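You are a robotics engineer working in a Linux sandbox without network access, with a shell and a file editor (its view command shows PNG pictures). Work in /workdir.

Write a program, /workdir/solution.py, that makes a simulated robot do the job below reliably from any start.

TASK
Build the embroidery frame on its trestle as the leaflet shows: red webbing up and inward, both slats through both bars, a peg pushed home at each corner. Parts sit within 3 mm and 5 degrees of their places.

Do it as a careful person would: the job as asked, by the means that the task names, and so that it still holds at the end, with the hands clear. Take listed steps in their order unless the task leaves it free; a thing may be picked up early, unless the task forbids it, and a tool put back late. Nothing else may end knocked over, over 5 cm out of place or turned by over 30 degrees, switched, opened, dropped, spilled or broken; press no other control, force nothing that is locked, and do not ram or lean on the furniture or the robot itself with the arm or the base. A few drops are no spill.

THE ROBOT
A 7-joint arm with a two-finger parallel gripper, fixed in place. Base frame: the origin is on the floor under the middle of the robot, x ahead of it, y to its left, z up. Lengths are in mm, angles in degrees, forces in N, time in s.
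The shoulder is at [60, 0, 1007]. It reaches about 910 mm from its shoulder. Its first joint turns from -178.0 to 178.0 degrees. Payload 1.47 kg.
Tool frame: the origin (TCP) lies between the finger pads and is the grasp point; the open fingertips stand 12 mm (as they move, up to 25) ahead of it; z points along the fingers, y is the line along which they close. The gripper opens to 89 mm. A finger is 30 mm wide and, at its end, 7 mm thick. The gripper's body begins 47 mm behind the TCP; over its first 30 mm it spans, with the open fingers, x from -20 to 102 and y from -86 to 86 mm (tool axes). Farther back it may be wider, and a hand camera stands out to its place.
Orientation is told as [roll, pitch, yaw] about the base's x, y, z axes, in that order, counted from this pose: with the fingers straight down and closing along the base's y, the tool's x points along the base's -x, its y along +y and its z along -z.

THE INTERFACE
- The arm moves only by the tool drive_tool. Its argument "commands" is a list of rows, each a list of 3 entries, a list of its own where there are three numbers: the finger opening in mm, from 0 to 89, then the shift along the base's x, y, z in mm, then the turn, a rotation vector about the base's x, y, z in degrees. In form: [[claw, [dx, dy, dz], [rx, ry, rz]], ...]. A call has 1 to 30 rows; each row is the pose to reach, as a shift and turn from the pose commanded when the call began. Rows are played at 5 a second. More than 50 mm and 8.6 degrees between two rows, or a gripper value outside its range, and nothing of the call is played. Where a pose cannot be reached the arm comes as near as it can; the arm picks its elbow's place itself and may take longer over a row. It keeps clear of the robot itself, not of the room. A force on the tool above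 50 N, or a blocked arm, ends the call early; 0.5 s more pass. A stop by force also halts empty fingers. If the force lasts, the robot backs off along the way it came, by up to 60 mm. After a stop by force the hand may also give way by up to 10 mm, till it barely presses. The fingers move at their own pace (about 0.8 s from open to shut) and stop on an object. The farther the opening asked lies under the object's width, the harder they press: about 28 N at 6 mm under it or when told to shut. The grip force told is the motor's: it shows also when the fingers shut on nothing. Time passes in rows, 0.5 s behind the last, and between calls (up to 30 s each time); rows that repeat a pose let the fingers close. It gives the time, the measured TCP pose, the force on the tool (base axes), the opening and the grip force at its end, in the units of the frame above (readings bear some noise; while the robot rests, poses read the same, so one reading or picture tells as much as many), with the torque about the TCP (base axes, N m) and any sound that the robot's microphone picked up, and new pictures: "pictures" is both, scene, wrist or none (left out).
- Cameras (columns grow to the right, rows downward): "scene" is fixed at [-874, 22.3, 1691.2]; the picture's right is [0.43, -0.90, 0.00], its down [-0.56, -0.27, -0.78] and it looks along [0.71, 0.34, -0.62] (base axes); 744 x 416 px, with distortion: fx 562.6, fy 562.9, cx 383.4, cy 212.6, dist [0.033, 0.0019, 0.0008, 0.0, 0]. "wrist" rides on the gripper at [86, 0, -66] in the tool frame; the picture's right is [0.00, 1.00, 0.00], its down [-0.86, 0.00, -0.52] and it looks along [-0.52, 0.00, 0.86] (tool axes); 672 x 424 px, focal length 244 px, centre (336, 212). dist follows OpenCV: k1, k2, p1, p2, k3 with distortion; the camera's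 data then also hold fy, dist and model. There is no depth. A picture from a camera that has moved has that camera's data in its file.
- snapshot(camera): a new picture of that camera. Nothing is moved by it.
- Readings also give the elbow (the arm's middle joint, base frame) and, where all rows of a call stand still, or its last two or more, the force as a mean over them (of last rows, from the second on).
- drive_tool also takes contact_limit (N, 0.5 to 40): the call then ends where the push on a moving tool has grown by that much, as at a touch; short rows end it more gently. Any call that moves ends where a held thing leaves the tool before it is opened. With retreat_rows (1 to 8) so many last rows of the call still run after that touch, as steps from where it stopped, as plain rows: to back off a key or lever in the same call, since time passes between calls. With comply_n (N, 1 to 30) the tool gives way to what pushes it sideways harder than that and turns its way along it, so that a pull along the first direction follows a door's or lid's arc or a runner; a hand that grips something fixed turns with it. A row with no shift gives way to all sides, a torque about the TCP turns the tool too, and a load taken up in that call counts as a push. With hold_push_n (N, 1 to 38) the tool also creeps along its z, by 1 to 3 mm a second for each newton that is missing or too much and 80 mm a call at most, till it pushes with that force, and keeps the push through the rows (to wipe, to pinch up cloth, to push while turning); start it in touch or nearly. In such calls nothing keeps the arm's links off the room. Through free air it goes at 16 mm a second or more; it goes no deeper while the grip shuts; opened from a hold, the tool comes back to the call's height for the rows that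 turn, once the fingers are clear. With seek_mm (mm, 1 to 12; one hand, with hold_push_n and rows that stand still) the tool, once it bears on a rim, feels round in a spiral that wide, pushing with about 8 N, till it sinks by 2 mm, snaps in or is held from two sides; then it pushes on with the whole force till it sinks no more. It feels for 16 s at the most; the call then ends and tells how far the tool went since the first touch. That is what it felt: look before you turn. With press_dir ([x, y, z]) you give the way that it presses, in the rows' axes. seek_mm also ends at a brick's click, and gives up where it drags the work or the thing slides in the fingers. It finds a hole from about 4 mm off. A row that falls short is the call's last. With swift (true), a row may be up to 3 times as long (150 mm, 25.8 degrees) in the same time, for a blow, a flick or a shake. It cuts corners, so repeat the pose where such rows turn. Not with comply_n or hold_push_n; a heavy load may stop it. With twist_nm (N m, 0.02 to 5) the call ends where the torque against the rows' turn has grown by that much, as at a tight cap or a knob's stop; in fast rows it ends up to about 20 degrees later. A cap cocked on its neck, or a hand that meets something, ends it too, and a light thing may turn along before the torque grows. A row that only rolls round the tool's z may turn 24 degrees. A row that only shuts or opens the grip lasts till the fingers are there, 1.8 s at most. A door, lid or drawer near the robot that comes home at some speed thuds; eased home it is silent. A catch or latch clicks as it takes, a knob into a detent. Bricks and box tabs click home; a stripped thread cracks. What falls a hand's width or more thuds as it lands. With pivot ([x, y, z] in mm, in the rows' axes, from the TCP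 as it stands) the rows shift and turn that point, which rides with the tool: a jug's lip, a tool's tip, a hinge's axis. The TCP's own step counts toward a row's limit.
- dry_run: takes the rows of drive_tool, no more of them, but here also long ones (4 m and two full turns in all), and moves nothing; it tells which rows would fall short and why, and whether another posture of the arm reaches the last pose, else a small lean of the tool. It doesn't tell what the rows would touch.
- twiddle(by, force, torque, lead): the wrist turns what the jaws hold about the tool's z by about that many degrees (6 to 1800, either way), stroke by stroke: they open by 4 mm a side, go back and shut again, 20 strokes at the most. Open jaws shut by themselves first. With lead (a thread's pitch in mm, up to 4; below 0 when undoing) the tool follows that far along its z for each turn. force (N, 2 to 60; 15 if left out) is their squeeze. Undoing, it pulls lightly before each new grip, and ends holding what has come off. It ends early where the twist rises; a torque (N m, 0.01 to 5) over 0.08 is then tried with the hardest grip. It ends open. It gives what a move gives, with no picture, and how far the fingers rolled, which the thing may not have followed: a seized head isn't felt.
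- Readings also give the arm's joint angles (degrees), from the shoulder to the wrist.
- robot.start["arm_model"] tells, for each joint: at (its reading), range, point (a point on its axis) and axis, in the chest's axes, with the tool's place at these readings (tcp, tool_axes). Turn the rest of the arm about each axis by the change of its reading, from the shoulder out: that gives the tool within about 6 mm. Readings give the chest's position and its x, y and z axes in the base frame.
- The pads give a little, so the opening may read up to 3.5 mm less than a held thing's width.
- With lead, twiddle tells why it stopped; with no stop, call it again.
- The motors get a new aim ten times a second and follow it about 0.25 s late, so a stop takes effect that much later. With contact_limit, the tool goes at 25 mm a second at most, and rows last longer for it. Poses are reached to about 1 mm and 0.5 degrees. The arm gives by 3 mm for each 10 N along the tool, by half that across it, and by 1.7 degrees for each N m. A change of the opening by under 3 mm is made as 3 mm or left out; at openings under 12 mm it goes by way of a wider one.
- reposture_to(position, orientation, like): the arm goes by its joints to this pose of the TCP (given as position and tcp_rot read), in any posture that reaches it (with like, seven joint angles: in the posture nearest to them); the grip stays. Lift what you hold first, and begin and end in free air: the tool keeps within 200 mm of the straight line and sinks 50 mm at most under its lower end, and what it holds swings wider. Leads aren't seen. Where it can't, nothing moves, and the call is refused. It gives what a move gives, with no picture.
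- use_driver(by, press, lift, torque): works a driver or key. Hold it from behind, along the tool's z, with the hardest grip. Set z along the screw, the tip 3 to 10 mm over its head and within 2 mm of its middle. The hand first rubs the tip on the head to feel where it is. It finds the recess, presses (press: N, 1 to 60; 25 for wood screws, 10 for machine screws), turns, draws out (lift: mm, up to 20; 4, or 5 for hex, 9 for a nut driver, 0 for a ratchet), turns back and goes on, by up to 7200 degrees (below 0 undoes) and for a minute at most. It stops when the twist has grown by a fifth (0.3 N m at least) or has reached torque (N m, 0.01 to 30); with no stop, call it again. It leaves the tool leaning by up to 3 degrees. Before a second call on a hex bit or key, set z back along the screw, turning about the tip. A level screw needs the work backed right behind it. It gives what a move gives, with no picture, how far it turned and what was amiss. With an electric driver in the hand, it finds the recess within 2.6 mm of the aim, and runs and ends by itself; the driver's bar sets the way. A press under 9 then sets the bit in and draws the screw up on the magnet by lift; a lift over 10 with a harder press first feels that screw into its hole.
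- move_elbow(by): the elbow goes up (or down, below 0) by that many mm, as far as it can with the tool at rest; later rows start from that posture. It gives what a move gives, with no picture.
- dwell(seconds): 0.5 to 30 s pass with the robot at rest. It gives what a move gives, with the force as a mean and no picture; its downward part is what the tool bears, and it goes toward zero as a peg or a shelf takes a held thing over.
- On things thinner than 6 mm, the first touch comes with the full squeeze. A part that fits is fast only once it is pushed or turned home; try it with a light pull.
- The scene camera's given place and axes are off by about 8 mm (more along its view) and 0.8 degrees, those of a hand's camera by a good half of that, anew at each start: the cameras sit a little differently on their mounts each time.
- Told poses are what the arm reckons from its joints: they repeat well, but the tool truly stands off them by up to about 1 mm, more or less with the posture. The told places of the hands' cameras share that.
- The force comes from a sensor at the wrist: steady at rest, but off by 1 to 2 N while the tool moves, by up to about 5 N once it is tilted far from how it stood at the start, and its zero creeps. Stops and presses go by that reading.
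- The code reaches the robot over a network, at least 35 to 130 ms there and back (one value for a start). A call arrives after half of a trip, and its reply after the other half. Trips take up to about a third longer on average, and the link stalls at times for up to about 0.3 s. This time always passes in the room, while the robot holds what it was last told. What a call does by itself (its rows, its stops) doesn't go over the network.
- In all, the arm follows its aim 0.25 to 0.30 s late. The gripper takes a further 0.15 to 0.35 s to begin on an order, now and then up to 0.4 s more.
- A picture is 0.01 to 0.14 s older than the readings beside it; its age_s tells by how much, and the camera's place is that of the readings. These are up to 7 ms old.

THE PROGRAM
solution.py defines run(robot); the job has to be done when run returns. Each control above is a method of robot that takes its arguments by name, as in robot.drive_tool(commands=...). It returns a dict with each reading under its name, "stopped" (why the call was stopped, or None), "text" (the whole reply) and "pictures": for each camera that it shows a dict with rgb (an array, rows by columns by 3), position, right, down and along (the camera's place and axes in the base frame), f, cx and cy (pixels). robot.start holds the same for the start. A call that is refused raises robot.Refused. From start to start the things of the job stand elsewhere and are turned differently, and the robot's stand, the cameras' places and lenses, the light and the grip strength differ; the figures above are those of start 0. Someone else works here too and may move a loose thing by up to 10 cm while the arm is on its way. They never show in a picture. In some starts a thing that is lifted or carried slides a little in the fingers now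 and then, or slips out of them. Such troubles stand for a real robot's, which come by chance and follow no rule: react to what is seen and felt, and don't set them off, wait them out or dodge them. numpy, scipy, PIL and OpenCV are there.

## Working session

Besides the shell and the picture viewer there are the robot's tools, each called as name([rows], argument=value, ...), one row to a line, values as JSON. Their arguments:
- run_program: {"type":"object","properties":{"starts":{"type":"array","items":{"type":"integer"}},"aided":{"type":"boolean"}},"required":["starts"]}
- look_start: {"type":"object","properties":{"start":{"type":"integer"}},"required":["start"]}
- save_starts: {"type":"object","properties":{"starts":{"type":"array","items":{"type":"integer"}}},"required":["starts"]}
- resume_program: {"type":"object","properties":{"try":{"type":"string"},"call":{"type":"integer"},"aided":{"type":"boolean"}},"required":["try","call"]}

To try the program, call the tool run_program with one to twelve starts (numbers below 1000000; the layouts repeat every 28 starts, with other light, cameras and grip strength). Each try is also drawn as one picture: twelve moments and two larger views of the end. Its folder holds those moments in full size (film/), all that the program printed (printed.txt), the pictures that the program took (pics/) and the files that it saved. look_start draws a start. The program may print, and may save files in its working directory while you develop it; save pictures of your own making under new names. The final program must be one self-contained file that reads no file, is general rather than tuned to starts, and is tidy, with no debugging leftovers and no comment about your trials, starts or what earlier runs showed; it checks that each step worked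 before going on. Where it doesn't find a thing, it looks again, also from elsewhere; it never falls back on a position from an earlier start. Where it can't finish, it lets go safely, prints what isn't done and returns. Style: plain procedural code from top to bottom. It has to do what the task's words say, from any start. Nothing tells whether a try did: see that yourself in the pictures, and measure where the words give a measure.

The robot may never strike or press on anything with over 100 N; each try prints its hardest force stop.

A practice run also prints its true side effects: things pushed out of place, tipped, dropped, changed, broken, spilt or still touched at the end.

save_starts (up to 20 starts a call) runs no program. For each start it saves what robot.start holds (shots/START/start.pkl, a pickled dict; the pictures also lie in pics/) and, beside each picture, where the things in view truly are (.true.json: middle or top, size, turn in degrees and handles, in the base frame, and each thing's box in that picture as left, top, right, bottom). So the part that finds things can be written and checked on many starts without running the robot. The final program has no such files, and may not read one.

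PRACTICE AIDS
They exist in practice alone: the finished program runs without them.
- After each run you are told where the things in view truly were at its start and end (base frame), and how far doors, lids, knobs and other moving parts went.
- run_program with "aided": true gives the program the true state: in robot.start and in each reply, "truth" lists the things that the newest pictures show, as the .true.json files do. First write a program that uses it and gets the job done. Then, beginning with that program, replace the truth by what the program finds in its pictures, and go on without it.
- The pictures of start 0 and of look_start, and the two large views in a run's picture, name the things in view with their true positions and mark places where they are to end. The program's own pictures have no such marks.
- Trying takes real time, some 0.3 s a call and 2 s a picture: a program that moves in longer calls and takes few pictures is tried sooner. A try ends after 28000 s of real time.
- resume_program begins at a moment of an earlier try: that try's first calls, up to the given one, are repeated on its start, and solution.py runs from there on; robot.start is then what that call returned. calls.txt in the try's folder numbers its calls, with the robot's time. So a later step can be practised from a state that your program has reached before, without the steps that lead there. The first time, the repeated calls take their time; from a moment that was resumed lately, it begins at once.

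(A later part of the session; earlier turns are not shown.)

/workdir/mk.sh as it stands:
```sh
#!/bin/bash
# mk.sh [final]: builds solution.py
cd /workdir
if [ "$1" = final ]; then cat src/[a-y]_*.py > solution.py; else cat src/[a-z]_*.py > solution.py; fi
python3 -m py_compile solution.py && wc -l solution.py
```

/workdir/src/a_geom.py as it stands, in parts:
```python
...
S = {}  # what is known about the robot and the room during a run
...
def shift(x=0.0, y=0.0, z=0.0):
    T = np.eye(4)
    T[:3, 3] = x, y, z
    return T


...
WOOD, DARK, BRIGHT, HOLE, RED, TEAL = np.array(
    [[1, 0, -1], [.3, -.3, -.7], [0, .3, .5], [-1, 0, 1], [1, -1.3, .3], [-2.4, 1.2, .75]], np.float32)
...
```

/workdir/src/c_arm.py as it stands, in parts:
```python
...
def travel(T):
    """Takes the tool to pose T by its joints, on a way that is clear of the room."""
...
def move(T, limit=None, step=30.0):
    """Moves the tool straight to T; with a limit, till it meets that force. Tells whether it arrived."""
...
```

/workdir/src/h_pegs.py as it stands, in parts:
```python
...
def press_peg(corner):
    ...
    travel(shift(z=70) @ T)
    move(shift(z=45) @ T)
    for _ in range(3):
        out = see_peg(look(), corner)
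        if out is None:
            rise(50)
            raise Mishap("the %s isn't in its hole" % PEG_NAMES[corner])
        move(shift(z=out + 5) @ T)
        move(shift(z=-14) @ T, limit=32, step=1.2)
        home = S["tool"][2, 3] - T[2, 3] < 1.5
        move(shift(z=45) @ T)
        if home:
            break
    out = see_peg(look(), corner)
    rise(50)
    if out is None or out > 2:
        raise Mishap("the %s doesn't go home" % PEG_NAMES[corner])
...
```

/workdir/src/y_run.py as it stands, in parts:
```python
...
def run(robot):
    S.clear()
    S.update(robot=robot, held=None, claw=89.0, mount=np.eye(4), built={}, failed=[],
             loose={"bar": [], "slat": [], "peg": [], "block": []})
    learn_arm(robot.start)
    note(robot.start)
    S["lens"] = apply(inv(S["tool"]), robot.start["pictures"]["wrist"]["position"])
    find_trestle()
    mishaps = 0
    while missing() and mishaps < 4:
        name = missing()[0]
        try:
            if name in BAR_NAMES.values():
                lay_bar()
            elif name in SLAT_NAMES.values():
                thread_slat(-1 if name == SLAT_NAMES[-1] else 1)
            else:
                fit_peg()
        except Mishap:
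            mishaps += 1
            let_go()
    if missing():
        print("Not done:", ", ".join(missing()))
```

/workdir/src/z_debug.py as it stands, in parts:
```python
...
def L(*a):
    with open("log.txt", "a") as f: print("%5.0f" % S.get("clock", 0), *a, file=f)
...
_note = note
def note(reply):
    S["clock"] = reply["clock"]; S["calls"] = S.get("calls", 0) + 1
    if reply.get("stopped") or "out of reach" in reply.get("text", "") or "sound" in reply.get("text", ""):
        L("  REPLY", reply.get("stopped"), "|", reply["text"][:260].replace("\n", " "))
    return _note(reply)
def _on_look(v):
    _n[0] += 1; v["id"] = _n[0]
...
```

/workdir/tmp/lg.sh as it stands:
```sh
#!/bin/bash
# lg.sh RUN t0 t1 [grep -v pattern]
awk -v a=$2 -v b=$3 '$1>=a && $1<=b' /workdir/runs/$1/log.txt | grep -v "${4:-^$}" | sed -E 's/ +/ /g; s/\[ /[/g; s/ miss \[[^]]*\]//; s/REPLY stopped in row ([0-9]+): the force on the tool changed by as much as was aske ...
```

```bash
cd /workdir && grep REPLY runs/012_start1/log.txt | cut -c1-330; tmp/lg.sh 012_start1 290 490 'easiest\|fit other\|look\|claw\|reposture\|find_parts' | grep -v "move True \[" | cut -c1-130
```

```text
   27   REPLY stopped in row 11: the force on the tool changed by as much as was asked; the commanded pose now lies on the row's line, as far along as the tool got | clock: 27.2 position: [99.6, 486.6, 764.2] tcp_rot: [0.2, 0.1, -90.0] ft_force: [0.2, 0.2, 0.6] ft_torque: [-0.04, 0.03, 0.0] finger_gap: 0.0 grasp_force: 17.5 join
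  395   REPLY stopped in row 17: the force on the tool changed by as much as was asked; the commanded pose now lies on the row's line, as far along as the tool got | clock: 394.8 position: [210.2, 386.8, 842.1] tcp_rot: [0.1, 0.0, 120.1] ft_force: [0.2, -0.4, 2.8] ft_torque: [-0.1, 0.09, -0.01] finger_gap: 0.0 grasp_force: 15.0 
  428   REPLY stopped in row 9: the force on the tool changed by as much as was asked; the commanded pose now lies on the row's line, as far along as the tool got | clock: 428.2 position: [387.1, 582.8, 767.6] tcp_rot: [0.0, 36.5, 167.0] ft_force: [-0.5, 0.9, 1.5] ft_torque: [-0.06, 0.03, -0.05] finger_gap: 49.9 grasp_force: 21.
  484   REPLY stopped in row 16: the force on the tool changed by as much as was asked; the commanded pose now lies on the row's line, as far along as the tool got | clock: 484.3 position: [-11.1, 387.7, 842.2] tcp_rot: [-0.1, 0.0, -120.1] ft_force: [0.1, -0.7, 3.3] ft_torque: [-0.09, -0.05, -0.01] finger_gap: 0.0 grasp_force: 1
 295 fit peg [49] share 1.00 [492.56 -82.95 7.69 89.53 -8.71 -8.69] moved [-0.1 -0.02 0.32 -0.14 -0.35 0. ]
 297 fit peg [50] share 0.87 [492.76 -82.57 7.68 89.39 -8.8 -8.8 ] moved [0.12 -0.01 -0.41 -0.12 -0.14 -0. ]
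 300 move True limit 4 [492.65 -84.62 28.72] [0.25 -0.31 0.19] F [0.1 0.5 2.3] [34 45 1 90 21 34 119]
 310 fit peg [51] share 1.00 [-111.42 100.21 155.59 0.06 -0.33 -100.23] moved [0.05 -1.21 0.39 0.3 -0.11 -0. ]
 313 fit peg [52] share 1.00 [-110.26 99.74 114.4 0.01 0.24 -99.79] moved [0.31 -0.28 0.11 -0.41 0.29 -0.06]
 313 fit bar [52] share 0.92 [-110.23 -0.12 48.29 -0. 0. 0.02] moved [-0.23 -0.12 0.29 -0. 0. 0.02]
 318 move True limit 10 [-88.01 96.65 88.03] [-0.3 0.4 0.1] F [2. 0.7 -0.2] [68 45 5 96 70 78 -140]
 336 move False limit 32 [-110.52 100.43 102.12] [-0.51 0.42 13.82] F [1.2 -10.5 23.3] [96 31 1 96 -1 53 127]
 337 move False [-109.23 99.64 133.72] [0.8 -0.39 -13.58] F [-0.4 0.4 0.7] [96 28 2 95 -1 57 127]
 346 find_pegs () [[451, -74, 8, 34, 107, 107], [290, 253, 8, 82, 43, 43]]
 350 fit block [56] share 0.62 [380.24 0.75 14.9 -0.03 0.04 0.02] moved [0.1 0.44 0.37 0.02 0. -0.01]
 350 find_pegs () [[452, -73, 8, 35, 106, 106]]
 355 fit peg [57] share 1.00 [451.92 -73.83 7.69 35.41 105.94 106.06] moved [-0.32 -0.01 -0.75 -0.09 -0.35 -0. ]
 357 fit peg [58] share 0.96 [451.85 -73.2 7.68 35.22 106.12 106.2 ] moved [0.43 -0.01 0.46 0.03 0.25 0. ]
 360 move True limit 4 [454.13 -70.27 27.8 ] [0.23 0.16 0.48] F [0.3 0.1 1.6] [53 60 -23 61 18 72 -20]
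 368 fit peg [59] share 0.55 [109.52 -100.02 155.8 6.23 -3.64 -119.89] moved [0.01 -0.81 0.82 5.02 3.06 -0.06]
 370 fit peg [60] share 0.81 [108.49 -100.34 113.33 -3.3 1.43 -119.88] moved [0.8 -0.65 0.19 -2.27 -2.05 -0.02]
 370 fit bar [60] share 0.66 [108.95 0.66 48.17 0.01 0.06 -179.93] moved [1.05 -0.66 0.17 -0.04 0.01 0.07]
 377 move True limit 10 [128.96 -109.57 80.39] [0.3 0. 0. ] F [1.8 0.5 1.3] [30 38 3 118 61 92 -157]
 395 TOUCH row 17
 395 move False limit 32 [110.64 -99.49 102.28] [0.65 0.51 13.98] F [0.2 -0.4 2.8] [45 1 24 138 -1 41 129]
 404 find_pegs () [[289, 255, 8, 31, -110, -110]]
 409 fit block [64] share 1.00 [380.04 -0.84 14.55 -0.03 0.03 -0.17] moved [0.03 -0.98 0.02 0. -0. -0.22]
 409 find_pegs () [[291, 252, 8, 87, 25, 25]]
 413 fit peg [65] share 0.96 [291.02 251.98 7.51 87.33 25.29 25.33] moved [-0.18 -0. 0.33 -0.03 0.11 -0. ]
 415 fit peg [66] share 0.98 [291.01 252.09 7.5 87.37 25.02 25.06] moved [0.05 -0.01 -0.11 -0.02 -0.34 0. ]
 418 move True limit 4 [280.4 265.31 26.61] [0.46 0.05 -0.45] F [-0.4 0.9 2.2] [76 75 -12 43 -21 36 58]
 428 TOUCH row 9
 428 move False limit 3 [287.32 96.71 27.77] [0.31 -0.27 1.26] F [-0.5 0.9 1.5] [79 53 -12 79 -35 51 108]
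 436 fit block [67] share 0.85 [380.22 0.34 14.46 -0.04 0.03 0.04] moved [0.17 1.18 -0.1 -0. -0. 0.21]
 436 find_pegs () [[279, 82, 8, 90, -10, -10]]
 444 fit peg [68] share 1.00 [279.76 81.6 7.54 89.41 -10.37 -10.36] moved [0.5 -0.02 -0.05 -0.14 0.04 -0. ]
 446 fit peg [69] share 0.78 [279.8 81.4 7.52 89.13 -11.26 -11.28] moved [0.07 -0.02 0.18 -0.2 -1.16 -0. ]
 449 move True limit 4 [279.14 79.6 28.58] [-0.21 -0.1 0.2 ] F [0.6 0.5 1.9] [66 40 -7 100 21 24 148]
 460 fit peg [70] share 0.76 [-110.87 -99.98 155.51 -0.96 -0.55 -60.16] moved [-0.52 -1.04 0.49 -0.5 -0.76 -0.02]
 463 fit peg [71] share 0.91 [-109.91 -99.4 114.44 -0.18 0.15 -60.18] moved [-0.18 0.03 -0.05 -0.28 0.07 -0.06]
 463 fit bar [71] share 0.87 [-110.11 -0.17 48.03 -0.01 0. -0.07] moved [-0.11 -0.17 0.03 -0.01 0. -0.07]
 469 move True limit 10 [-90.67 -89.25 87.3 ] [-0.1 0.9 0.3] F [1.3 0.4 -1.1] [68 40 5 103 38 98 -154]
 484 TOUCH row 16
 484 move False limit 32 [-110.66 -98.87 102.29] [-0.65 1.12 13.99] F [0.1 -0.7 3.3] [94 -3 6 143 1 40 40]
```

```bash
cd /workdir && python3 - <<'EOF'
s=open('src/z_debug.py').read()
s=s.replace('''    return _note(reply)
''','''    extra = {k: reply[k] for k in reply if k not in _known}
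    if extra and S["calls"] > 1: L("  EXTRA", str(extra)[:300])
    if reply.get("pictures") and reply.get("truth"): S["truth"] = reply["truth"]
    return _note(reply)
_known = {"clock", "position", "tcp_rot", "ft_force", "ft_torque", "finger_gap", "grasp_force", "joint angles", "elbow", "chest position", "chest axes", "text", "stopped", "pictures", "truth"}
''')
open('src/z_debug.py','w').write(s)
s=open('src/y_run.py').read()
s=s.replace("mishaps < 4","mishaps < 8")
open('src/y_run.py','w').write(s)
s=open('src/h_pegs.py').read()
s=s.replace("move(shift(z=-14) @ T, limit=32, step=1.2)","move(shift(z=-24) @ T, limit=30, step=1.5)")
open('src/h_pegs.py','w').write(s)
EOF
./mk.sh
```

```text
1270 solution.py
```

run_program(starts=[2,3,4,5,6,7], aided=true)

```text
start 2: the program ran to its end; ended at 566 s after 340 calls; force stops 0; side effects: none; picture: runs/013_start2/film.png
truly, at the start (base frame, mm): frame bar middle [520.0, 350.0, 755.0], turned -60.0 degrees; frame slat middle [162.0, 624.0, 755.0], turned 58.0 degrees; frame bar middle [610.0, 278.0, 755.0], turned -44.0 degrees; frame slat middle [216.0, 590.0, 755.0], turned 58.0 degrees; corner peg middle [558.0, 44.0, 747.0], turned 71.0 degrees; corner peg middle [635.0, 236.0, 747.0], turned 131.0 degrees; corner peg middle [761.0, 270.0, 747.0], turned 66.0 degrees; corner peg middle [798.0, 168.0, 747.0], turned 70.0 degrees; corner peg block middle [648.0, 181.0, 755.0], turned -45.0 degrees
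truly, at the end (base frame, mm): frame bar middle [454.0, 376.0, 789.0], turned 135.0 degrees; frame slat middle [450.0, 521.0, 787.0], turned -45.0 degrees; frame bar middle [304.0, 525.0, 789.0], turned -45.0 degrees; frame slat middle [309.0, 380.0, 787.0], turned 135.0 degrees; corner peg middle [372.0, 598.0, 793.0], turned 162.0 degrees; corner peg middle [231.0, 458.0, 793.0], turned 70.0 degrees; corner peg middle [387.0, 302.0, 793.0], turned -60.0 degrees; slat rest middle [189.0, 607.0, 746.0], turned -32.0 degrees; leaflet middle [498.0, 746.0, 873.0], turned -40.0 degrees
calls 339 looks 83 cpu 22 ['121 the slat has shifted in the fingers']

start 3: the program ran to its end; ended at 377 s after 231 calls; force stops 0; side effects: none; picture: runs/013_start3/film.png
truly, at the start (base frame, mm): frame bar middle [223.0, 584.0, 755.0], turned 3.0 degrees; frame slat middle [-251.0, 550.0, 755.0], turned 103.0 degrees; frame bar middle [286.0, 596.0, 755.0], turned 1.0 degrees; frame slat middle [-188.0, 564.0, 755.0], turned 103.0 degrees; corner peg middle [468.0, 581.0, 747.0], turned 110.0 degrees; corner peg middle [422.0, 532.0, 748.0], turned 172.0 degrees; corner peg middle [337.0, 651.0, 747.0], turned 177.0 degrees; corner peg middle [294.0, 799.0, 747.0], turned -2.0 degrees; corner peg block middle [380.0, 586.0, 755.0], turned 0.0 degrees
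truly, at the end (base frame, mm): frame bar middle [106.0, 586.0, 789.0], turned -180.0 degrees; frame slat middle [-252.0, 549.0, 755.0], turned 103.0 degrees; frame bar middle [-105.0, 586.0, 789.0], turned 0.0 degrees; frame slat middle [1.0, 486.0, 787.0], turned 180.0 degrees; corner peg middle [468.0, 581.0, 747.0], turned 110.0 degrees; corner peg middle [422.0, 532.0, 748.0], turned 172.0 degrees; corner peg middle [337.0, 651.0, 747.0], turned 177.0 degrees; corner peg middle [294.0, 799.0, 747.0], turned -2.0 degrees; slat rest middle [-221.0, 558.0, 746.0], turned 13.0 degrees; leaflet middle [-50.0, 885.0, 873.0], turned 9.0 degrees
Not done: far slat, near left peg, near right peg, far left peg, far right peg
calls 232 looks 51 cpu 15 ['49 the part has slipped out of the fingers', '209 the arm finds no clear way', '235 the arm finds no clear way', '261 the arm finds no clear way', '287 the arm finds no clear way', '314 the arm finds no clear way', '340 the arm finds no clear way', '369 the arm finds no clear way']

start 4: the program ran to its end; ended at 626 s after 364 calls; force stops 0; side effects: none; picture: runs/013_start4/film.png
truly, at the start (base frame, mm): frame bar middle [551.0, 337.0, 755.0], turned -56.0 degrees; frame slat middle [162.0, 636.0, 755.0], turned 62.0 degrees; frame bar middle [584.0, 245.0, 755.0], turned -45.0 degrees; frame slat middle [219.0, 606.0, 755.0], turned 62.0 degrees; corner peg middle [699.0, 50.0, 747.0], turned 53.0 degrees; corner peg middle [593.0, 185.0, 747.0], turned 135.0 degrees; corner peg middle [707.0, 170.0, 747.0], turned 119.0 degrees; corner peg middle [762.0, 306.0, 747.0], turned -153.0 degrees
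truly, at the end (base frame, mm): frame bar middle [454.0, 376.0, 789.0], turned 135.0 degrees; frame slat middle [450.0, 521.0, 787.0], turned -45.0 degrees; frame bar middle [304.0, 525.0, 789.0], turned -45.0 degrees; frame slat middle [309.0, 380.0, 787.0], turned 135.0 degrees; corner peg middle [372.0, 599.0, 793.0], turned 109.0 degrees; corner peg middle [231.0, 458.0, 793.0], turned 94.0 degrees; corner peg middle [387.0, 302.0, 793.0], turned -54.0 degrees; slat rest middle [190.0, 621.0, 746.0], turned -28.0 degrees; leaflet middle [517.0, 734.0, 873.0], turned -44.0 degrees
calls 360 looks 91 cpu 23 ['344 the part has slipped out of the fingers', '543 the fingers met something above the peg']

start 5: the program ran to its end; ended at 228 s after 143 calls; force stops 0; side effects: none; picture: runs/013_start5/film.png
truly, at the start (base frame, mm): frame bar middle [554.0, 356.0, 755.0], turned -61.0 degrees; frame slat middle [167.0, 729.0, 755.0], turned 29.0 degrees; frame bar middle [584.0, 245.0, 755.0], turned -45.0 degrees; frame slat middle [198.0, 673.0, 755.0], turned 29.0 degrees; corner peg middle [572.0, 165.0, 747.0], turned -42.0 degrees; corner peg middle [586.0, 88.0, 770.0], turned -61.0 degrees; corner peg middle [668.0, 238.0, 747.0], turned 126.0 degrees; corner peg middle [777.0, 391.0, 747.0], turned -62.0 degrees; corner peg block middle [606.0, 99.0, 755.0], turned -61.0 degrees
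truly, at the end (base frame, mm): frame bar middle [453.0, 375.0, 789.0], turned 135.0 degrees; frame slat middle [167.0, 729.0, 755.0], turned 29.0 degrees; frame bar middle [304.0, 524.0, 789.0], turned -45.0 degrees; frame slat middle [309.0, 378.0, 787.0], turned -45.0 degrees; corner peg middle [572.0, 165.0, 747.0], turned -42.0 degrees; corner peg middle [586.0, 88.0, 770.0], turned -61.0 degrees; corner peg middle [668.0, 238.0, 747.0], turned 126.0 degrees; corner peg middle [777.0, 391.0, 747.0], turned -62.0 degrees
Not done: far slat, near left peg, near right peg, far left peg, far right peg
calls 144 looks 35 cpu 12 ['174 the arm finds no clear way', '181 the arm finds no clear way', '189 the arm finds no clear way', '196 the arm finds no clear way', '203 the arm finds no clear way', '211 the arm finds no clear way', '218 the arm finds no clear way', '226 the arm finds no clear way']

start 6: the program ran to its end; ended at 482 s after 305 calls; force stops 0; side effects: none; picture: runs/013_start6/film.png
truly, at the start (base frame, mm): frame bar middle [584.0, 134.0, 755.0], turned -51.0 degrees; frame slat middle [257.0, 497.0, 755.0], turned 22.0 degrees; frame bar middle [654.0, 104.0, 755.0], turned -45.0 degrees; frame slat middle [281.0, 437.0, 755.0], turned 22.0 degrees; corner peg middle [671.0, -59.0, 747.0], turned -2.0 degrees; corner peg middle [612.0, -24.0, 747.0], turned 176.0 degrees; corner peg middle [848.0, 34.0, 747.0], turned -164.0 degrees
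truly, at the end (base frame, mm): frame bar middle [525.0, 233.0, 789.0], turned 135.0 degrees; frame slat middle [380.0, 238.0, 787.0], turned -45.0 degrees; frame bar middle [376.0, 383.0, 789.0], turned -45.0 degrees; frame slat middle [521.0, 378.0, 787.0], turned -45.0 degrees; corner peg middle [443.0, 457.0, 793.0], turned 60.0 degrees; corner peg middle [303.0, 316.0, 793.0], turned -153.0 degrees; corner peg middle [457.0, 160.0, 793.0], turned -19.0 degrees; slat rest middle [269.0, 467.0, 746.0], turned -68.0 degrees
calls 303 looks 76 cpu 19 None

start 7: the program ran to its end; ended at 464 s after 275 calls; force stops 0; side effects: none; picture: runs/013_start7/film.png
truly, at the start (base frame, mm): frame bar middle [323.0, 462.0, 755.0], turned 1.0 degrees; frame slat middle [-232.0, 463.0, 755.0], turned 114.0 degrees; frame bar middle [387.0, 433.0, 755.0], turned 1.0 degrees; frame slat middle [-174.0, 489.0, 755.0], turned 114.0 degrees; corner peg middle [578.0, 291.0, 747.0], turned 84.0 degrees; corner peg middle [463.0, 460.0, 770.0], turned 7.0 degrees; corner peg middle [539.0, 383.0, 747.0], turned 15.0 degrees; corner peg middle [586.0, 412.0, 747.0], turned -15.0 degrees; slat rest middle [-203.0, 476.0, 746.0], turned 24.0 degrees; leaflet middle [20.0, 791.0, 873.0], turned -1.0 degrees
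truly, at the end (base frame, mm): frame bar middle [-6.0, 437.0, 789.0], turned 0.0 degrees; frame slat middle [100.0, 537.0, 787.0], turned -180.0 degrees; frame bar middle [206.0, 436.0, 789.0], turned 180.0 degrees; frame slat middle [100.0, 337.0, 787.0], turned 0.0 degrees; corner peg middle [-10.0, 337.0, 793.0], turned -60.0 degrees; corner peg middle [-10.0, 537.0, 793.0], turned 63.0 degrees; corner peg middle [210.0, 337.0, 793.0], turned -116.0 degrees; corner peg middle [210.0, 537.0, 793.0], turned -107.0 degrees; slat rest middle [-203.0, 476.0, 746.0], turned 24.0 degrees
calls 276 looks 71 cpu 18 None
```

```bash
cd /workdir; grep -h EXTRA runs/013_start*/log.txt | cut -c1-160 | sed -E 's/^ *[0-9]+ //' | sort | uniq -c | sort -rn | head; echo S3; tmp/lg.sh 013_start3 40 60 'easiest'; tmp/lg.sh 013_start3 186 212; echo S5; tmp/lg.sh 013_start5 165 176
```

```text
     25   EXTRA {"joints allow a turn about the tool's z of": [170.0, -220.0]}
     18   EXTRA {"joints allow a turn about the tool's z of": [160.0, -220.0]}
     14   EXTRA {"joints allow a turn about the tool's z of": [250.0, -160.0]}
     14   EXTRA {"joints allow a turn about the tool's z of": [180.0, -220.0]}
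     13   EXTRA {"joints allow a turn about the tool's z of": [190.0, -230.0]}
     13   EXTRA {"joints allow a turn about the tool's z of": [180.0, -210.0]}
     11   EXTRA {"joints allow a turn about the tool's z of": [90.0, -300.0]}
     11   EXTRA {"joints allow a turn about the tool's z of": [50.0, -330.0]}
     11   EXTRA {"joints allow a turn about the tool's z of": [40.0, -310.0]}
     11   EXTRA {"joints allow a turn about the tool's z of": [230.0, -190.0]}
S3
 40 reposture [286.32 10.2 125.05] [68 38 1 80 -1 62 -21] like off 1.0
 41 EXTRA {'mean force': [0.0, 0.08, -0.03], "joints allow a turn about the tool's z of": [220.0, -170.0]}
 41 look 8 tool [286.42 10.1 125.65 0.2 -0.2 -89.27] gap 53.6
 41 fit bar [8] share 1.00 [281.39 9.89 14.61 0.16 0.07 0.57] moved [-0.39 0.06 0.62 0.18 0.04 -0.05]
 42 EXTRA {"joints allow a turn about the tool's z of": [220.0, -170.0]}
 42 move True [285.47 9.3 74.05] [-0.43 -0.56 -0.24] F [0.3 0.1 -0.2] [68 42 2 83 -1 56 -21]
 43 EXTRA {'mean force': [0.16, 0.21, -0.04], "joints allow a turn about the tool's z of": [220.0, -170.0]}
 43 look 9 tool [285.37 9.4 74.45 -0.12 0.27 -89.27] gap 53.6
 43 fit bar [9] share 0.99 [281.32 10.02 14.89 0.16 0.13 0.59] moved [-0.07 0.13 0.28 0. 0.06 0.02]
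 46 EXTRA {"joints allow a turn about the tool's z of": [220.0, -180.0]}
 46 move True limit 4 [285.89 10.2 40.95] [0.01 0.21 -0.62] F [-0.5 0. -0.1] [68 45 2 83 -1 52 -20]
 47 EXTRA {'mean force': [-0.05, -0.13, 0.17], "joints allow a turn about the tool's z of": [220.0, -180.0]}
 47 claw 0 36.8 F [-0.4 -0.6 0.4]
 49 REPLY stopped in row 4: the held thing left the tool; the commanded pose is now the measured one | clock: 48.8 position: [285.6, 596.2, 881.6] tcp
 49 EXTRA {"joints allow a turn about the tool's z of": [210.0, -170.0], 'stopped in row 4': 'the held thing left the tool; the commanded pose is now 
 49 MISHAP the part has slipped out of the fingers
 50 EXTRA {'mean force': [0.1, 0.0, -0.16], "joints allow a turn about the tool's z of": [210.0, -170.0]}
 50 claw 10.0 10.0 F [-0.1 -0.2 0. ]
 51 EXTRA {"joints allow a turn about the tool's z of": [210.0, -170.0]}
 51 move True [285.9 10.5 149.75] [-0.1 0.2 -0.5] F [-0.1 0.1 -0.2] [67 37 3 78 -2 65 -20]
 52 EXTRA {'mean force': [-0.02, -0.11, -0.06], "joints allow a turn about the tool's z of": [210.0, -170.0]}
 52 claw 89 88.8 F [0.1 -0.1 0. ]
 55 reposture [29.17 -130.72 377.73] [92 -27 3 130 -1 46 5] like off 3.0
 56 EXTRA {'mean force': [-0.13, -0.11, 0.11], "joints allow a turn about the tool's z of": [190.0, -220.0]}
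 56 look 10 tool [29.37 -130.02 377.83 24.3 24.45 -87.68] gap 88.8
 56 find_parts ('block',) [[380, 0, 15, 0, 0, 0]]
 56 find_pegs () [[293, 197, 8, 90, -1, -1], [483, 2, 8, 58, 84, 84], [338, 81, 8, 3, 126, 126], [429, -37, 8, 10, 122, 122]]
 56 find_parts ('bar',) [[219, -2, 14, 0, 0, 3], [282, 9, 14, 0, 0, 0]]
 58 EXTRA {'mean force': [-0.17, -0.07, 0.08], "joints allow a turn about the tool's z of": [190.0, -220.0]}
 58 claw 54 54.0 F [0. 0.2 0.1]
 60 reposture [286.02 8.5 126.05] [68 38 1 80 0 62 -21] like off 0.0
 186 EXTRA {"joints allow a turn about the tool's z of": [290.0, -90.0]}
 186 move True limit 6 [67.63 -100.21 64.46] [0.69 -0.28 0.14] F [0.2 -0.3 0. ] [87 17 2 124 -1 38 -90]
 187 EXTRA {'mean force': [0.29, -0.19, -0.05], "joints allow a turn about the tool's z of": [290.0, -90.0]}
 187 look 29 tool [67.43 -100.21 64.56 -0.1 -0.05 -0.17] gap 24.0
 187 fit slat [29] share 1.00 [0.15 -99.97 48.14 -0.05 -0.17 -0.05] moved [-0.34 -0.57 -0.24 0.07 -0.25 0.04]
 187 fit trestle [29] share 0.86 [-0.02 0.09 -0.19 -0. 0. 0.02] moved [-0.02 0.09 -0.19 -0. 0. 0.02]
 188 EXTRA {'mean force': [0.34, -0.21, -0.11], "joints allow a turn about the tool's z of": [290.0, -90.0]}
 188 claw 34 34.0 F [0.3 -0.2 0. ]
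 190 EXTRA {"joints allow a turn about the tool's z of": [270.0, -80.0]}
 190 move True [67.35 -100.01 149.46] [-0. 0.2 -0.1] F [0.3 -0.1 -0.3] [86 8 4 120 -1 52 -90]
 190 EXTRA {'mean force': [0.15, -0.23, 0.01], "joints allow a turn about the tool's z of": [270.0, -80.0]}
 190 look 30 tool [67.45 -99.71 149.36 -0.1 -0.05 -0.17] gap 34.0
 190 fit slat [30] share 1.00 [0.5 -99.96 48.12 -0.06 0.34 -0.06] moved [0.34 0.01 -0.02 -0. 0.52 -0. ]
 190 fit trestle [30] share 0.87 [-0.29 0.01 -0.19 -0. 0. 0.04] moved [-0.29 0.01 -0.19 -0. 0. 0.04]
 192 EXTRA {'mean force': [0.16, -0.23, 0.01], "joints allow a turn about the tool's z of": [270.0, -80.0]}
 192 claw 89 88.8 F [-0.1 -0.1 0. ]
 192 easiest 0.00 of 15
 195 reposture [28.97 -130.02 377.93] [83 -28 10 130 4 46 1] like off 2.0
 196 EXTRA {'mean force': [0.14, -0.4, 0.04], "joints allow a turn about the tool's z of": [190.0, -220.0]}
 196 look 31 tool [28.97 -129.92 377.73 24.53 24.2 -87.5 ] gap 88.8
 196 find_parts ('block',) [[381, 0, 15, 0, 0, 0]]
 196 find_pegs () [[293, 198, 8, 90, -1, -1], [484, 1, 8, 58, 84, 84], [338, 81, 8, 3, 126, 126], [424, -36, 8, 89, -12, -12]]
 196 find_parts ('slat',) [[-252, -37, 16, 0, 0, 103]]
 196 easiest 9.53 of 12
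 198 EXTRA {'mean force': [0.11, -0.37, 0.0], "joints allow a turn about the tool's z of": [190.0, -220.0]}
 198 claw 34 34.0 F [0.2 -0.4 0.1]
 200 reposture [-246.14 -66.56 121.99] [95 35 32 91 -21 59 30] like off 0.0
 201 EXTRA {'mean force': [0.2, -0.11, 0.13], "joints allow a turn about the tool's z of": [160.0, -220.0]}
 201 look 32 tool [-245.64 -66.56 122.19 -0.07 0.18 -77.57] gap 34.0
 201 fit slat [32] share 1.00 [-250.67 -36.71 15.42 0.08 0.08 -77.29] moved [-0.13 1.06 -0.1 0. 0.08 0.07]
 202 EXTRA {"joints allow a turn about the tool's z of": [170.0, -220.0]}
 202 move True [-244.29 -65.76 69.59] [-0.21 0.26 0.01] F [-0.2 -0.6 0.2] [96 40 30 93 -24 54 32]
 203 EXTRA {'mean force': [0.19, -0.13, 0.0], "joints allow a turn about the tool's z of": [170.0, -220.0]}
 203 look 33 tool [-243.79 -66.26 69.29 0.2 -0.18 -77.07] gap 34.0
 203 fit slat [33] share 1.00 [-250.89 -36.19 15.84 -0. -0.02 -77.28] moved [-0.56 -0.1 0.42 -0. -0.12 0. ]
 206 EXTRA {"joints allow a turn about the tool's z of": [170.0, -230.0]}
 206 move True limit 4 [-244.27 -65.66 37.19] [0.03 -0.22 0.12] F [0.2 -0.1 0.1] [97 43 28 93 -25 50 33]
 207 EXTRA {'mean force': [0.33, -0.09, 0.26], "joints allow a turn about the tool's z of": [170.0, -230.0]}
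 207 claw 0 24.0 F [0.8 0. 0.6]
 209 EXTRA {"joints allow a turn about the tool's z of": [160.0, -220.0]}
 209 move True [-243.84 -66.06 127.49] [0.2 -0.6 -0.2] F [0.2 -0.3 -0.3] [95 35 32 91 -20 60 30]
 209 MISHAP the arm finds no clear way
 210 EXTRA {"joints allow a turn about the tool's z of": [150.0, -220.0]}
 210 move True [-243.98 -64.96 167.19] [-0.1 1.1 -0.3] F [0.1 -0.5 -0.3] [94 32 33 88 -19 65 29]
 211 reposture [-244.13 -66.16 107.69] [98 35 28 92 -19 57 29] like off 1.0
 212 EXTRA {"joints allow a turn about the tool's z of": [170.0, -220.0]}
 212 move True [-244.48 -64.46 50.29] [-0.4 1.02 0.6 ] F [0.1 -0.1 0.1] [99 41 26 94 -22 50 30]
S5
 165 EXTRA {'mean force': [-0.35, 0.02, -0.28], "joints allow a turn about the tool's z of": [300.0, -90.0]}
 165 claw 34 34.1 F [-0.3 0. 0. ]
 166 EXTRA {"joints allow a turn about the tool's z of": [260.0, -80.0]}
 166 move True [66.72 -101.63 149.86] [0.07 -0.92 -0.6 ] F [-0.7 -0.3 -0.3] [51 1 -2 130 0 50 -86]
 167 EXTRA {'mean force': [-0.22, 0.0, -0.18], "joints allow a turn about the tool's z of": [260.0, -80.0]}
 167 look 27 tool [66.44 -100.5 150.15 -0.16 -0.34 -0.2 ] gap 34.1
 167 fit slat [27] share 1.00 [0.91 -100.24 48.62 -0.02 0.34 -0.1 ] moved [0.41 0.13 0.18 -0.02 0.44 -0.06]
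 167 fit trestle [27] share 0.88 [0.06 0.09 0.08 0. -0. 0. ] moved [0.06 0.09 0.08 0. -0. 0. ]
 169 EXTRA {'mean force': [-0.25, -0.02, -0.15], "joints allow a turn about the tool's z of": [260.0, -80.0]}
 169 claw 89 88.4 F [-0.4 0. -0.2]
 169 easiest 0.00 of 15
 171 reposture [30.01 -129.31 378.36] [41 -35 12 135 4 49 6] like off 1.0
 172 EXTRA {'mean force': [-0.32, 0.01, -0.03], "joints allow a turn about the tool's z of": [160.0, -230.0]}
 172 look 28 tool [30.08 -129.24 378.56 24.04 24.13 -87.61] gap 88.4
 172 find_parts ('block',) [[409, -88, 15, 0, 0, 164]]
 172 find_pegs () [[318, 225, 7, 89, -13, -13], [339, -81, 8, 90, 3, 3], [356, 71, 8, 9, 123, 123], [402, -109, 47, 0, 0, 45]]
 172 find_parts ('slat',) [[-348, 48, 15, 0, 0, 74]]
 172 easiest 11.15 of 12
 174 EXTRA {'mean force': [-0.33, 0.07, 0.01], "joints allow a turn about the tool's z of": [160.0, -230.0]}
 174 claw 34 33.5 F [-0.4 0.1 0.1]
 174 MISHAP the arm finds no clear way
 175 EXTRA {'mean force': [-0.36, 0.09, 0.0], "joints allow a turn about the tool's z of": [160.0, -230.0]}
 175 claw 43.5 43.7 F [-0.4 0. 0.1]
 176 EXTRA {'mean force': [-0.38, 0.09, 0.01], "joints allow a turn about the tool's z of": [160.0, -230.0]}
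 176 move True [30.29 -129.17 378.56] [0. 0. 0.] F [-0.2 0.2 0. ] [41 -35 12 135 4 49 6]
```

```bash
cd /workdir && echo S2; tmp/lg.sh 013_start2 108 140 'easiest'; echo S4; tmp/lg.sh 013_start4 330 356 'easiest'; tmp/lg.sh 013_start4 530 546
```

```text
S2
 109 reposture [-217.97 -6.72 121.17] [74 35 0 86 0 59 18] like off 1.0
 110 EXTRA {'mean force': [0.47, 0.16, 0.05], "joints allow a turn about the tool's z of": [180.0, -210.0]}
 110 look 18 tool [-217.48 -6.65 121.67 -0.06 0.27 -77.52] gap 33.6
 110 fit slat [18] share 0.82 [-213.94 -16.37 15.87 0.13 0.15 -77.04] moved [0.58 1.11 0.39 0. 0.19 0.17]
 111 EXTRA {"joints allow a turn about the tool's z of": [180.0, -220.0]}
 111 move True [-216.06 -6.26 70.97] [0.12 0.4 0.85] F [0.1 0.4 0.4] [74 39 1 88 -1 53 17]
 112 EXTRA {'mean force': [0.39, 0.11, 0.02], "joints allow a turn about the tool's z of": [180.0, -220.0]}
 112 look 19 tool [-215.7 -6.47 70.57 -0.08 -0.27 -76.92] gap 33.6
 112 fit slat [19] share 0.83 [-214.12 -16.09 15.91 0.18 0.2 -77.03] moved [-0.32 -0.11 0.03 0.01 0.07 0.01]
 115 EXTRA {"joints allow a turn about the tool's z of": [180.0, -220.0]}
 115 move True limit 4 [-216.47 -6.01 36.87] [-0.13 0.43 -0.3 ] F [0.8 0. 0.1] [74 42 1 89 -1 48 18]
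 116 EXTRA {'mean force': [0.64, 0.05, 0.16], "joints allow a turn about the tool's z of": [180.0, -220.0]}
 116 claw 0 24.0 F [0.7 -0.3 0.2]
 118 EXTRA {"joints allow a turn about the tool's z of": [180.0, -210.0]}
 118 move True [-216.84 -6.71 127.57] [-0.35 -0.78 0.7 ] F [0.1 0.1 -0.5] [74 34 2 86 -1 59 18]
 120 reposture [-300.58 -99.87 134.33] [83 29 4 94 -2 58 -47] like off 3.0
 121 EXTRA {'mean force': [0.14, 0.35, -0.25], "joints allow a turn about the tool's z of": [250.0, -160.0]}
 121 look 20 tool [-300.44 -100.16 134.13 0.06 0.09 -0.12] gap 24.0
 121 fit slat [20] share 0.47 [-289.64 -99.78 111.22 -0.16 0.42 -0.2 ] moved [0.35 0.38 -2. 0.06 0.43 -0.07]
 121 MISHAP the slat has shifted in the fingers
 122 EXTRA {"joints allow a turn about the tool's z of": [250.0, -140.0]}
 122 move True [-300.66 -100.06 173.63] [-0.21 0.07 -0.5 ] F [0.1 0.5 -0.9] [82 26 5 91 -2 63 -47]
 124 reposture [-269.41 -40.97 170.89] [78 29 4 88 -2 60 -14] like off 1.0
 125 reposture [-216.34 -5.81 106.97] [74 36 1 87 -1 57 17] like off 1.0
 126 EXTRA {"joints allow a turn about the tool's z of": [180.0, -220.0]}
 126 move True [-216.83 -6.21 48.47] [-0.28 -0.2 -0.4 ] F [0.5 0.2 0. ] [74 41 1 89 -1 50 18]
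 129 EXTRA {"joints allow a turn about the tool's z of": [180.0, -220.0]}
 129 move True limit 3 [-217.11 -5.94 36.87] [-0.56 0.09 1. ] F [0.2 0.5 -0.4] [74 42 1 89 -2 49 18]
 130 EXTRA {'mean force': [0.09, 0.23, -0.05], "joints allow a turn about the tool's z of": [180.0, -220.0]}
 130 claw 36.0 35.8 F [0.2 0.4 0. ]
 131 EXTRA {"joints allow a turn about the tool's z of": [180.0, -210.0]}
 131 move True [-216.28 -6.15 121.47] [0.92 0.07 0.8 ] F [0.6 0.3 0. ] [74 35 2 86 -2 59 18]
 133 EXTRA {'mean force': [0.23, 0.17, 0.13], "joints allow a turn about the tool's z of": [180.0, -210.0]}
 133 claw 89 88.3 F [0.3 0.3 -0.1]
 135 reposture [30.27 -129.73 378.4 ] [54 -34 2 135 -6 49 13] like off 1.0
 136 EXTRA {'mean force': [0.2, 0.94, -0.2], "joints allow a turn about the tool's z of": [190.0, -230.0]}
 136 look 21 tool [29.99 -129.3 378.5 24.27 24.09 -87.67] gap 88.3
 136 find_parts ('block',) [[380, -1, 15, 0, 0, 0]]
 136 find_pegs () [[509, 104, 7, 55, 88, 88], [426, -154, 8, 54, 89, 89], [411, 148, 7, 58, 84, 84], [334, 45, 8, 6, 124, 124]]
 136 find_parts ('slat',) [[-216, -16, 15, 0, 0, 103], [-278, -31, 15, 0, 0, 103]]
 138 EXTRA {'mean force': [0.22, 0.94, -0.21], "joints allow a turn about the tool's z of": [190.0, -230.0]}
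 138 claw 34 33.6 F [0.3 0.9 -0.3]
S4
 330 EXTRA {'mean force': [0.53, 0.02, -0.68], "joints allow a turn about the tool's z of": [70.0, -290.0]}
 330 claw 22 22.0 F [0.6 0. -0.6]
 333 reposture [339.56 -16.1 113.85] [22 42 1 73 -8 81 -20] like off 1.0
 334 EXTRA {'mean force': [0.38, -0.29, 0.12], "joints allow a turn about the tool's z of": [210.0, -170.0]}
 334 look 53 tool [339.63 -16.32 113.65 -13.96 -14.18 -89.22] gap 22.0
 334 fit peg [53] share 1.00 [338.95 -19. 7.74 0.25 -127.32 -127.1 ] moved [0.65 -0.01 0.1 0.04 0.15 0. ]
 335 EXTRA {"joints allow a turn about the tool's z of": [220.0, -170.0]}
 335 move True [338.19 -17.83 61.35] [-0.71 -0.75 -0.23] F [0.4 0.3 0. ] [22 46 1 76 -8 75 -20]
 336 EXTRA {'mean force': [0.51, 0.19, 0.14], "joints allow a turn about the tool's z of": [220.0, -170.0]}
 336 look 54 tool [338.47 -17.54 61.55 -14.12 -14.3 -88.72] gap 22.0
 336 fit peg [54] share 1.00 [339.1 -19.45 7.75 0.24 -127.43 -127. ] moved [-0.16 0.01 -0.45 0.09 -0.01 0. ]
 339 EXTRA {"joints allow a turn about the tool's z of": [220.0, -170.0]}
 339 move True limit 4 [339.13 -16.92 28.85] [0.05 0.58 0.27] F [-0.1 -0.1 1.3] [22 49 1 76 -8 72 -19]
 340 EXTRA {'mean force': [0.59, 0.07, 0.58], "joints allow a turn about the tool's z of": [220.0, -170.0]}
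 340 claw 0 14.8 F [0.6 0.1 0.3]
 342 EXTRA {"joints allow a turn about the tool's z of": [210.0, -170.0]}
 342 move True [338.92 -17.73 118.15] [-0.14 -0.85 -0.7 ] F [-0.1 0.2 0. ] [22 42 1 73 -8 82 -20]
 344 REPLY the held thing left the tool; the commanded pose is now the measured one | clock: 344.4 position: [489.0, 442.8, 908.3] tcp_rot: [-26.4, 27
 344 EXTRA {'heard': 'thud, thud'}
 344 MISHAP the part has slipped out of the fingers
 346 EXTRA {'mean force': [0.3, 0.29, 0.15], "joints allow a turn about the tool's z of": [260.0, -110.0]}
 346 claw 10.0 10.0 F [0.4 0.4 0.3]
 346 EXTRA {'mean force': [0.39, 0.43, 0.22], "joints allow a turn about the tool's z of": [260.0, -110.0]}
 346 move True [82.38 72.92 168.23] [-0.07 0.07 0.1 ] F [0.3 0.4 0.2] [30 38 5 79 35 75 -73]
 348 EXTRA {'mean force': [0.37, 0.44, 0.22], "joints allow a turn about the tool's z of": [260.0, -110.0]}
 348 claw 89 88.8 F [0.3 0.5 0.3]
 351 reposture [330.49 -99.76 278.08] [17 -12 -5 131 26 37 -51] like off 4.0
 352 EXTRA {'mean force': [1.05, 0.33, -0.4], "joints allow a turn about the tool's z of": [230.0, -130.0]}
 352 look 55 tool [329.85 -99.13 278.28 24.16 24.26 -87.88] gap 88.8
 352 find_parts ('block',) [[391, -2, 15, 0, 0, 4]]
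 352 find_pegs () [[-5, 2, 7, 48, 95, 95], [357, 175, 8, 60, -82, -82], [434, 50, 8, 17, 118, 118]]
 354 reposture [196.3 -15.17 217.25] [27 2 1 124 36 39 -79] like off 2.0
 355 reposture [32.05 -11.03 95.93] [39 19 4 120 46 41 -108] like off 3.0
 356 EXTRA {'mean force': [0.89, 0.18, 0.13], "joints allow a turn about the tool's z of": [290.0, -70.0]}
 356 look 56 tool [32.26 -11.24 95.33 5.26 30.56 -19.42] gap 88.8
 356 fit block [56] share 0.00 [390.93 -1.58 14.89 -0.01 0.02 4.07] moved [0. 0. -0. 0. -0. -0.]
 356 find_pegs () [[-4, 2, 7, 48, 95, 95]]
 530 EXTRA {'mean force': [0.84, 0.3, -0.4], "joints allow a turn about the tool's z of": [230.0, -130.0]}
 530 look 77 tool [330.63 -99.76 278.28 24.21 24.2 -87.81] gap 88.8
 530 find_parts ('block',) [[391, -2, 15, 0, 0, 4]]
 530 find_pegs () [[434, 50, 8, 17, 119, 119]]
 530 easiest 84.55 of 78
 530 easiest 1.03 of 15
 533 reposture [400.05 30.49 95.97] [47 35 -31 108 -8 16 47] like off 0.0
 534 EXTRA {'mean force': [0.95, 0.28, -0.36], "joints allow a turn about the tool's z of": [170.0, -260.0]}
 534 look 78 tool [400.12 30.28 96.07 40.16 10.83 -145.26] gap 88.8
 534 fit block [78] share 0.61 [390.57 -1.78 14.82 -0.01 0.01 4.03] moved [-0.37 -0.02 -0.04 -0. -0. -0.01]
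 534 find_pegs () [[434, 51, 8, 16, 119, 119]]
 534 easiest 84.03 of 78
 535 EXTRA {'mean force': [0.94, 0.28, -0.38], "joints allow a turn about the tool's z of": [170.0, -260.0]}
 535 claw 22 22.0 F [0.9 0.3 -0.4]
 538 reposture [434.45 51.39 109.99] [26 53 -20 59 17 70 -22] like off 2.0
 539 EXTRA {'mean force': [0.39, 0.52, 0.05], "joints allow a turn about the tool's z of": [210.0, -170.0]}
 539 look 79 tool [434.73 51.11 110.49 0.11 0.02 -105.43] gap 22.0
 539 fit peg [79] share 0.98 [433.79 50.62 7.78 16.67 118.72 118.62] moved [0.2 -0.01 -0.07 0.03 -0.47 -0. ]
 540 EXTRA {"joints allow a turn about the tool's z of": [210.0, -170.0]}
 540 move True [432.86 51.16 58.09] [-0.89 0.51 -0.1 ] F [0.5 0. 0. ] [26 56 -19 62 18 64 -22]
 541 EXTRA {'mean force': [0.51, 0.06, 0.1], "joints allow a turn about the tool's z of": [210.0, -170.0]}
 541 look 80 tool [432.86 51.02 57.89 -0.21 0.06 -106.03] gap 22.0
 541 fit peg [80] share 0.86 [433.29 50.52 7.78 17.23 118.44 118.26] moved [0.45 0. -0.23 0.04 -0.57 -0. ]
 543 TOUCH row 4
 543 EXTRA {"joints allow a turn about the tool's z of": [210.0, -170.0], 'stopped in row 4': "the force on the tool changed by as much as was asked; 
 543 move False limit 4 [432.86 50.73 54.69] [-0.42 0.19 29.5 ] F [0.7 0.4 0.4] [26 57 -19 62 18 64 -22]
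 543 MISHAP the fingers met something above the peg
 544 EXTRA {'mean force': [0.5, 0.13, 0.2], "joints allow a turn about the tool's z of": [210.0, -170.0]}
 544 claw 32.0 32.0 F [0.4 0. 0.3]
 546 EXTRA {"joints allow a turn about the tool's z of": [200.0, -170.0]}
 546 move True [433.08 49.93 149.99] [0.07 -0.92 -0.3 ] F [0.5 0.3 -0.5] [25 51 -19 55 16 76 -20]
```

```bash
cd /workdir && python3 - <<'EOF'
s=open('src/z_debug.py').read()
s=s.replace('''    extra = {k: reply[k] for k in reply if k not in _known}
    if extra and S["calls"] > 1: L("  EXTRA", str(extra)[:300])
''','''    if reply.get("heard"): L("  HEARD", reply["heard"])
''')
s=s.replace('''_known = {"clock", "position", "tcp_rot", "ft_force", "ft_torque", "finger_gap", "grasp_force", "joint angles", "elbow", "chest position", "chest axes", "text", "stopped", "pictures", "truth"}\n''','')
open('src/z_debug.py','w').write(s)
EOF
sed -i 's/grep -v "${4:-^$}"/grep -v EXTRA | grep -v "${4:-^$}"/' tmp/lg.sh; grep -h heard runs/013*/log.txt | cut -c1-100; head -c 1500 tmp/t6.py; echo; ls shots/3 shots/3/pics; cat shots/3/pics/*scene*.true.json | head -c 1500; tmp/lg.sh 013_start4 547 575 'easiest\|look\|find_parts' | cut -c1-120
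```

```text
  344   EXTRA {'heard': 'thud, thud'}
exec(open('/workdir/tmp/dev.py').read())
def truth(s):
    out={}
    for cam in('scene','wrist'):
        for t in json.load(open(f'shots/{s}/pics/000_{cam}.true.json'))['things']:
            out[(t['name'],tuple(t['centre']))]=t
    return list(out.values())
if __name__=='__main__':
  ims=[]
  for s in range(20):
    th=truth(s); im=np.full((330,400,3),255,np.uint8)
    bars=[t for t in th if t['name'] in('frame bar','corner peg block')]
    c=np.mean([t['centre'][:2] for t in th if 'slat' not in t['name']],0)
    P=lambda p:tuple(np.round([(p[0]-c[0])*.8+200,165-(p[1]-c[1])*.8]).astype(int))
    txt=[]
    for t in th:
        T=shift(*t['centre'])@turn(z=t['yaw'])
        if t['name']=='corner peg':
            T=T@turn(x=t['tilt'])@shift(z=17)
            r=np.hypot(T[0,3]-60,T[1,3]); a=(heading(-T[:3,2])-heading(T[:3,3]-[60,0,0])+180)%360-180
            txt.append(f"{r:.0f}/{a:.0f}" if t['tilt']>45 else f"{r:.0f}/up")
            for cn,_,_ in PEG: cv2.fillConvexPoly(im,cv2.convexHull(np.array([P(p) for p in apply(T,cn)])),(140,140,0))
        else:
            h=np.array(t['size'])/2
            cv2.polylines(im,[cv2.convexHull(np.array([P(p) for p in apply(T,box((-h[0],h[0]),(-h[1],h[1]),(0,)))]))],True,(0,0,200) if 'bar' in t['name'] else (60,60,60))
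    d=np.array([60,0])-c; d=d/np.linalg.norm(d)*150; cv2.arrowedLine(im,P(c+d*.7),P(c+d*1.2),(255,0,0),2)
    cv2.putText(im,f"{s} "+' '.join(txt),(3,14),0,.5,(0,0,0)); cv2.rectangle(im,(0,0),(399,329),(0,0,0)); ims.ap
shots/3:
pics
start.pkl

shots/3/pics:
000_scene.json
000_scene.png
000_scene.true.json
000_wrist.json
000_wrist.png
000_wrist.true.json
{"time_s": 0.0, "things": [{"name": "frame bar", "centre": [223.0, 584.0, 755.0], "size": [37.0, 300.0, 29.0], "yaw": 3.0, "tilt": 0, "foot_top_z": [740.0, 769.0], "box": [340, 226, 469, 280]}, {"name": "frame slat", "centre": [-251.0, 550.0, 755.0], "size": [300.0, 24.0, 7.0], "yaw": 103.0, "tilt": 0, "foot_top_z": [752.0, 759.0], "box": [295, 99, 390, 140]}, {"name": "frame bar", "centre": [286.0, 596.0, 755.0], "size": [37.0, 300.0, 29.0], "yaw": 1.0, "tilt": 0, "foot_top_z": [740.0, 769.0], "box": [352, 249, 486, 301]}, {"name": "frame slat", "centre": [-188.0, 564.0, 755.0], "size": [300.0, 24.0, 7.0], "yaw": 103.0, "tilt": 0, "foot_top_z": [752.0, 759.0], "box": [302, 113, 401, 155]}, {"name": "corner peg", "centre": [468.0, 581.0, 747.0], "size": [15.0, 15.0, 50.0], "yaw": 110.0, "tilt": 90, "foot_top_z": [740.0, 755.0], "box": [436, 350, 455, 373]}, {"name": "corner peg", "centre": [422.0, 532.0, 748.0], "size": [15.0, 15.0, 50.0], "yaw": 172.0, "tilt": 90, "foot_top_z": [738.0, 758.0], "box": [400, 339, 426, 348]}, {"name": "corner peg", "centre": [337.0, 651.0, 747.0], "size": [15.0, 15.0, 50.0], "yaw": 177.0, "tilt": 90, "foot_top_z": [740.0, 755.0], "box": [441, 286, 464, 295]}, {"name": "corner peg", "centre": [294.0, 799.0, 747.0], "size": [15.0, 15.0, 50.0], "yaw": -2.0, "tilt": 90, "foot_top_z": [740.0, 755.0], "box": [495, 254, 517, 263]}, {"name": "corner peg block", "centre": [380.0, 586.0, 755.0], "size":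 [50.0, 180.0, 30.0], "yaw": 0.0, "tilt": 0, "foot_t 547 claw 89 88.4 F [0.4 0.6 -0.1]
 550 reposture [329.01 -99.69 278.48] [14 -12 -2 131 26 37 -50] like off 1.0
 550 find_pegs () [[434, 50, 8, 16, 119, 119]]
 554 reposture [399.27 31.26 96.17] [46 35 -29 108 -11 17 50] like off 0.0
 554 fit block [82] share 0.62 [387.71 -2.34 14.84 -0.02 0.02 5.43] moved [-0.39 0.16 -0.06 -0. -0. -0.04]
 554 find_pegs () [[434, 51, 8, 16, 119, 119]]
 556 claw 22 21.6 F [0.9 0.1 -0.4]
 560 reposture [433.67 50.62 109.89] [33 56 -34 59 29 72 154] like off 0.0
 560 fit peg [83] share 1.00 [433.7 50.46 7.78 16.45 118.86 118.75] moved [0.34 -0.01 -0.44 0.01 -0.12 0. ]
 562 move True [434.27 51.16 58.49] [0.61 0.67 0.31] F [0.5 0.3 -0.1] [33 60 -33 61 30 67 153]
 562 fit peg [84] share 1.00 [433.6 50.46 7.78 16.45 118.79 118.79] moved [0.09 -0. -0.03 -0.05 -0.01 0. ]
 566 move True limit 4 [433.66 49.94 25.69] [0.08 -0.51 0.51] F [0.8 -0.4 1. ] [33 62 -32 62 31 64 153]
 567 claw 0 14.4 F [0.7 0.2 0.2]
 568 move True [433.1 49.77 114.49] [-0.35 -0.21 -1.2 ] F [0.4 0.3 -0.3] [33 56 -34 58 28 73 154]
 571 reposture [285.06 -20.63 95.71] [26 25 -1 106 1 49 131] like off 1.0
 572 move True [284.89 -20.3 37.61] [-0.34 0.14 0.2 ] F [0.5 0.4 0.1] [26 31 -1 108 1 41 130]
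 574 move True limit 3 [285.54 -19.53 25.31] [0.3 0.92 0.9 ] F [0.3 0.5 2.1] [26 33 -1 107 1 40 130]
```

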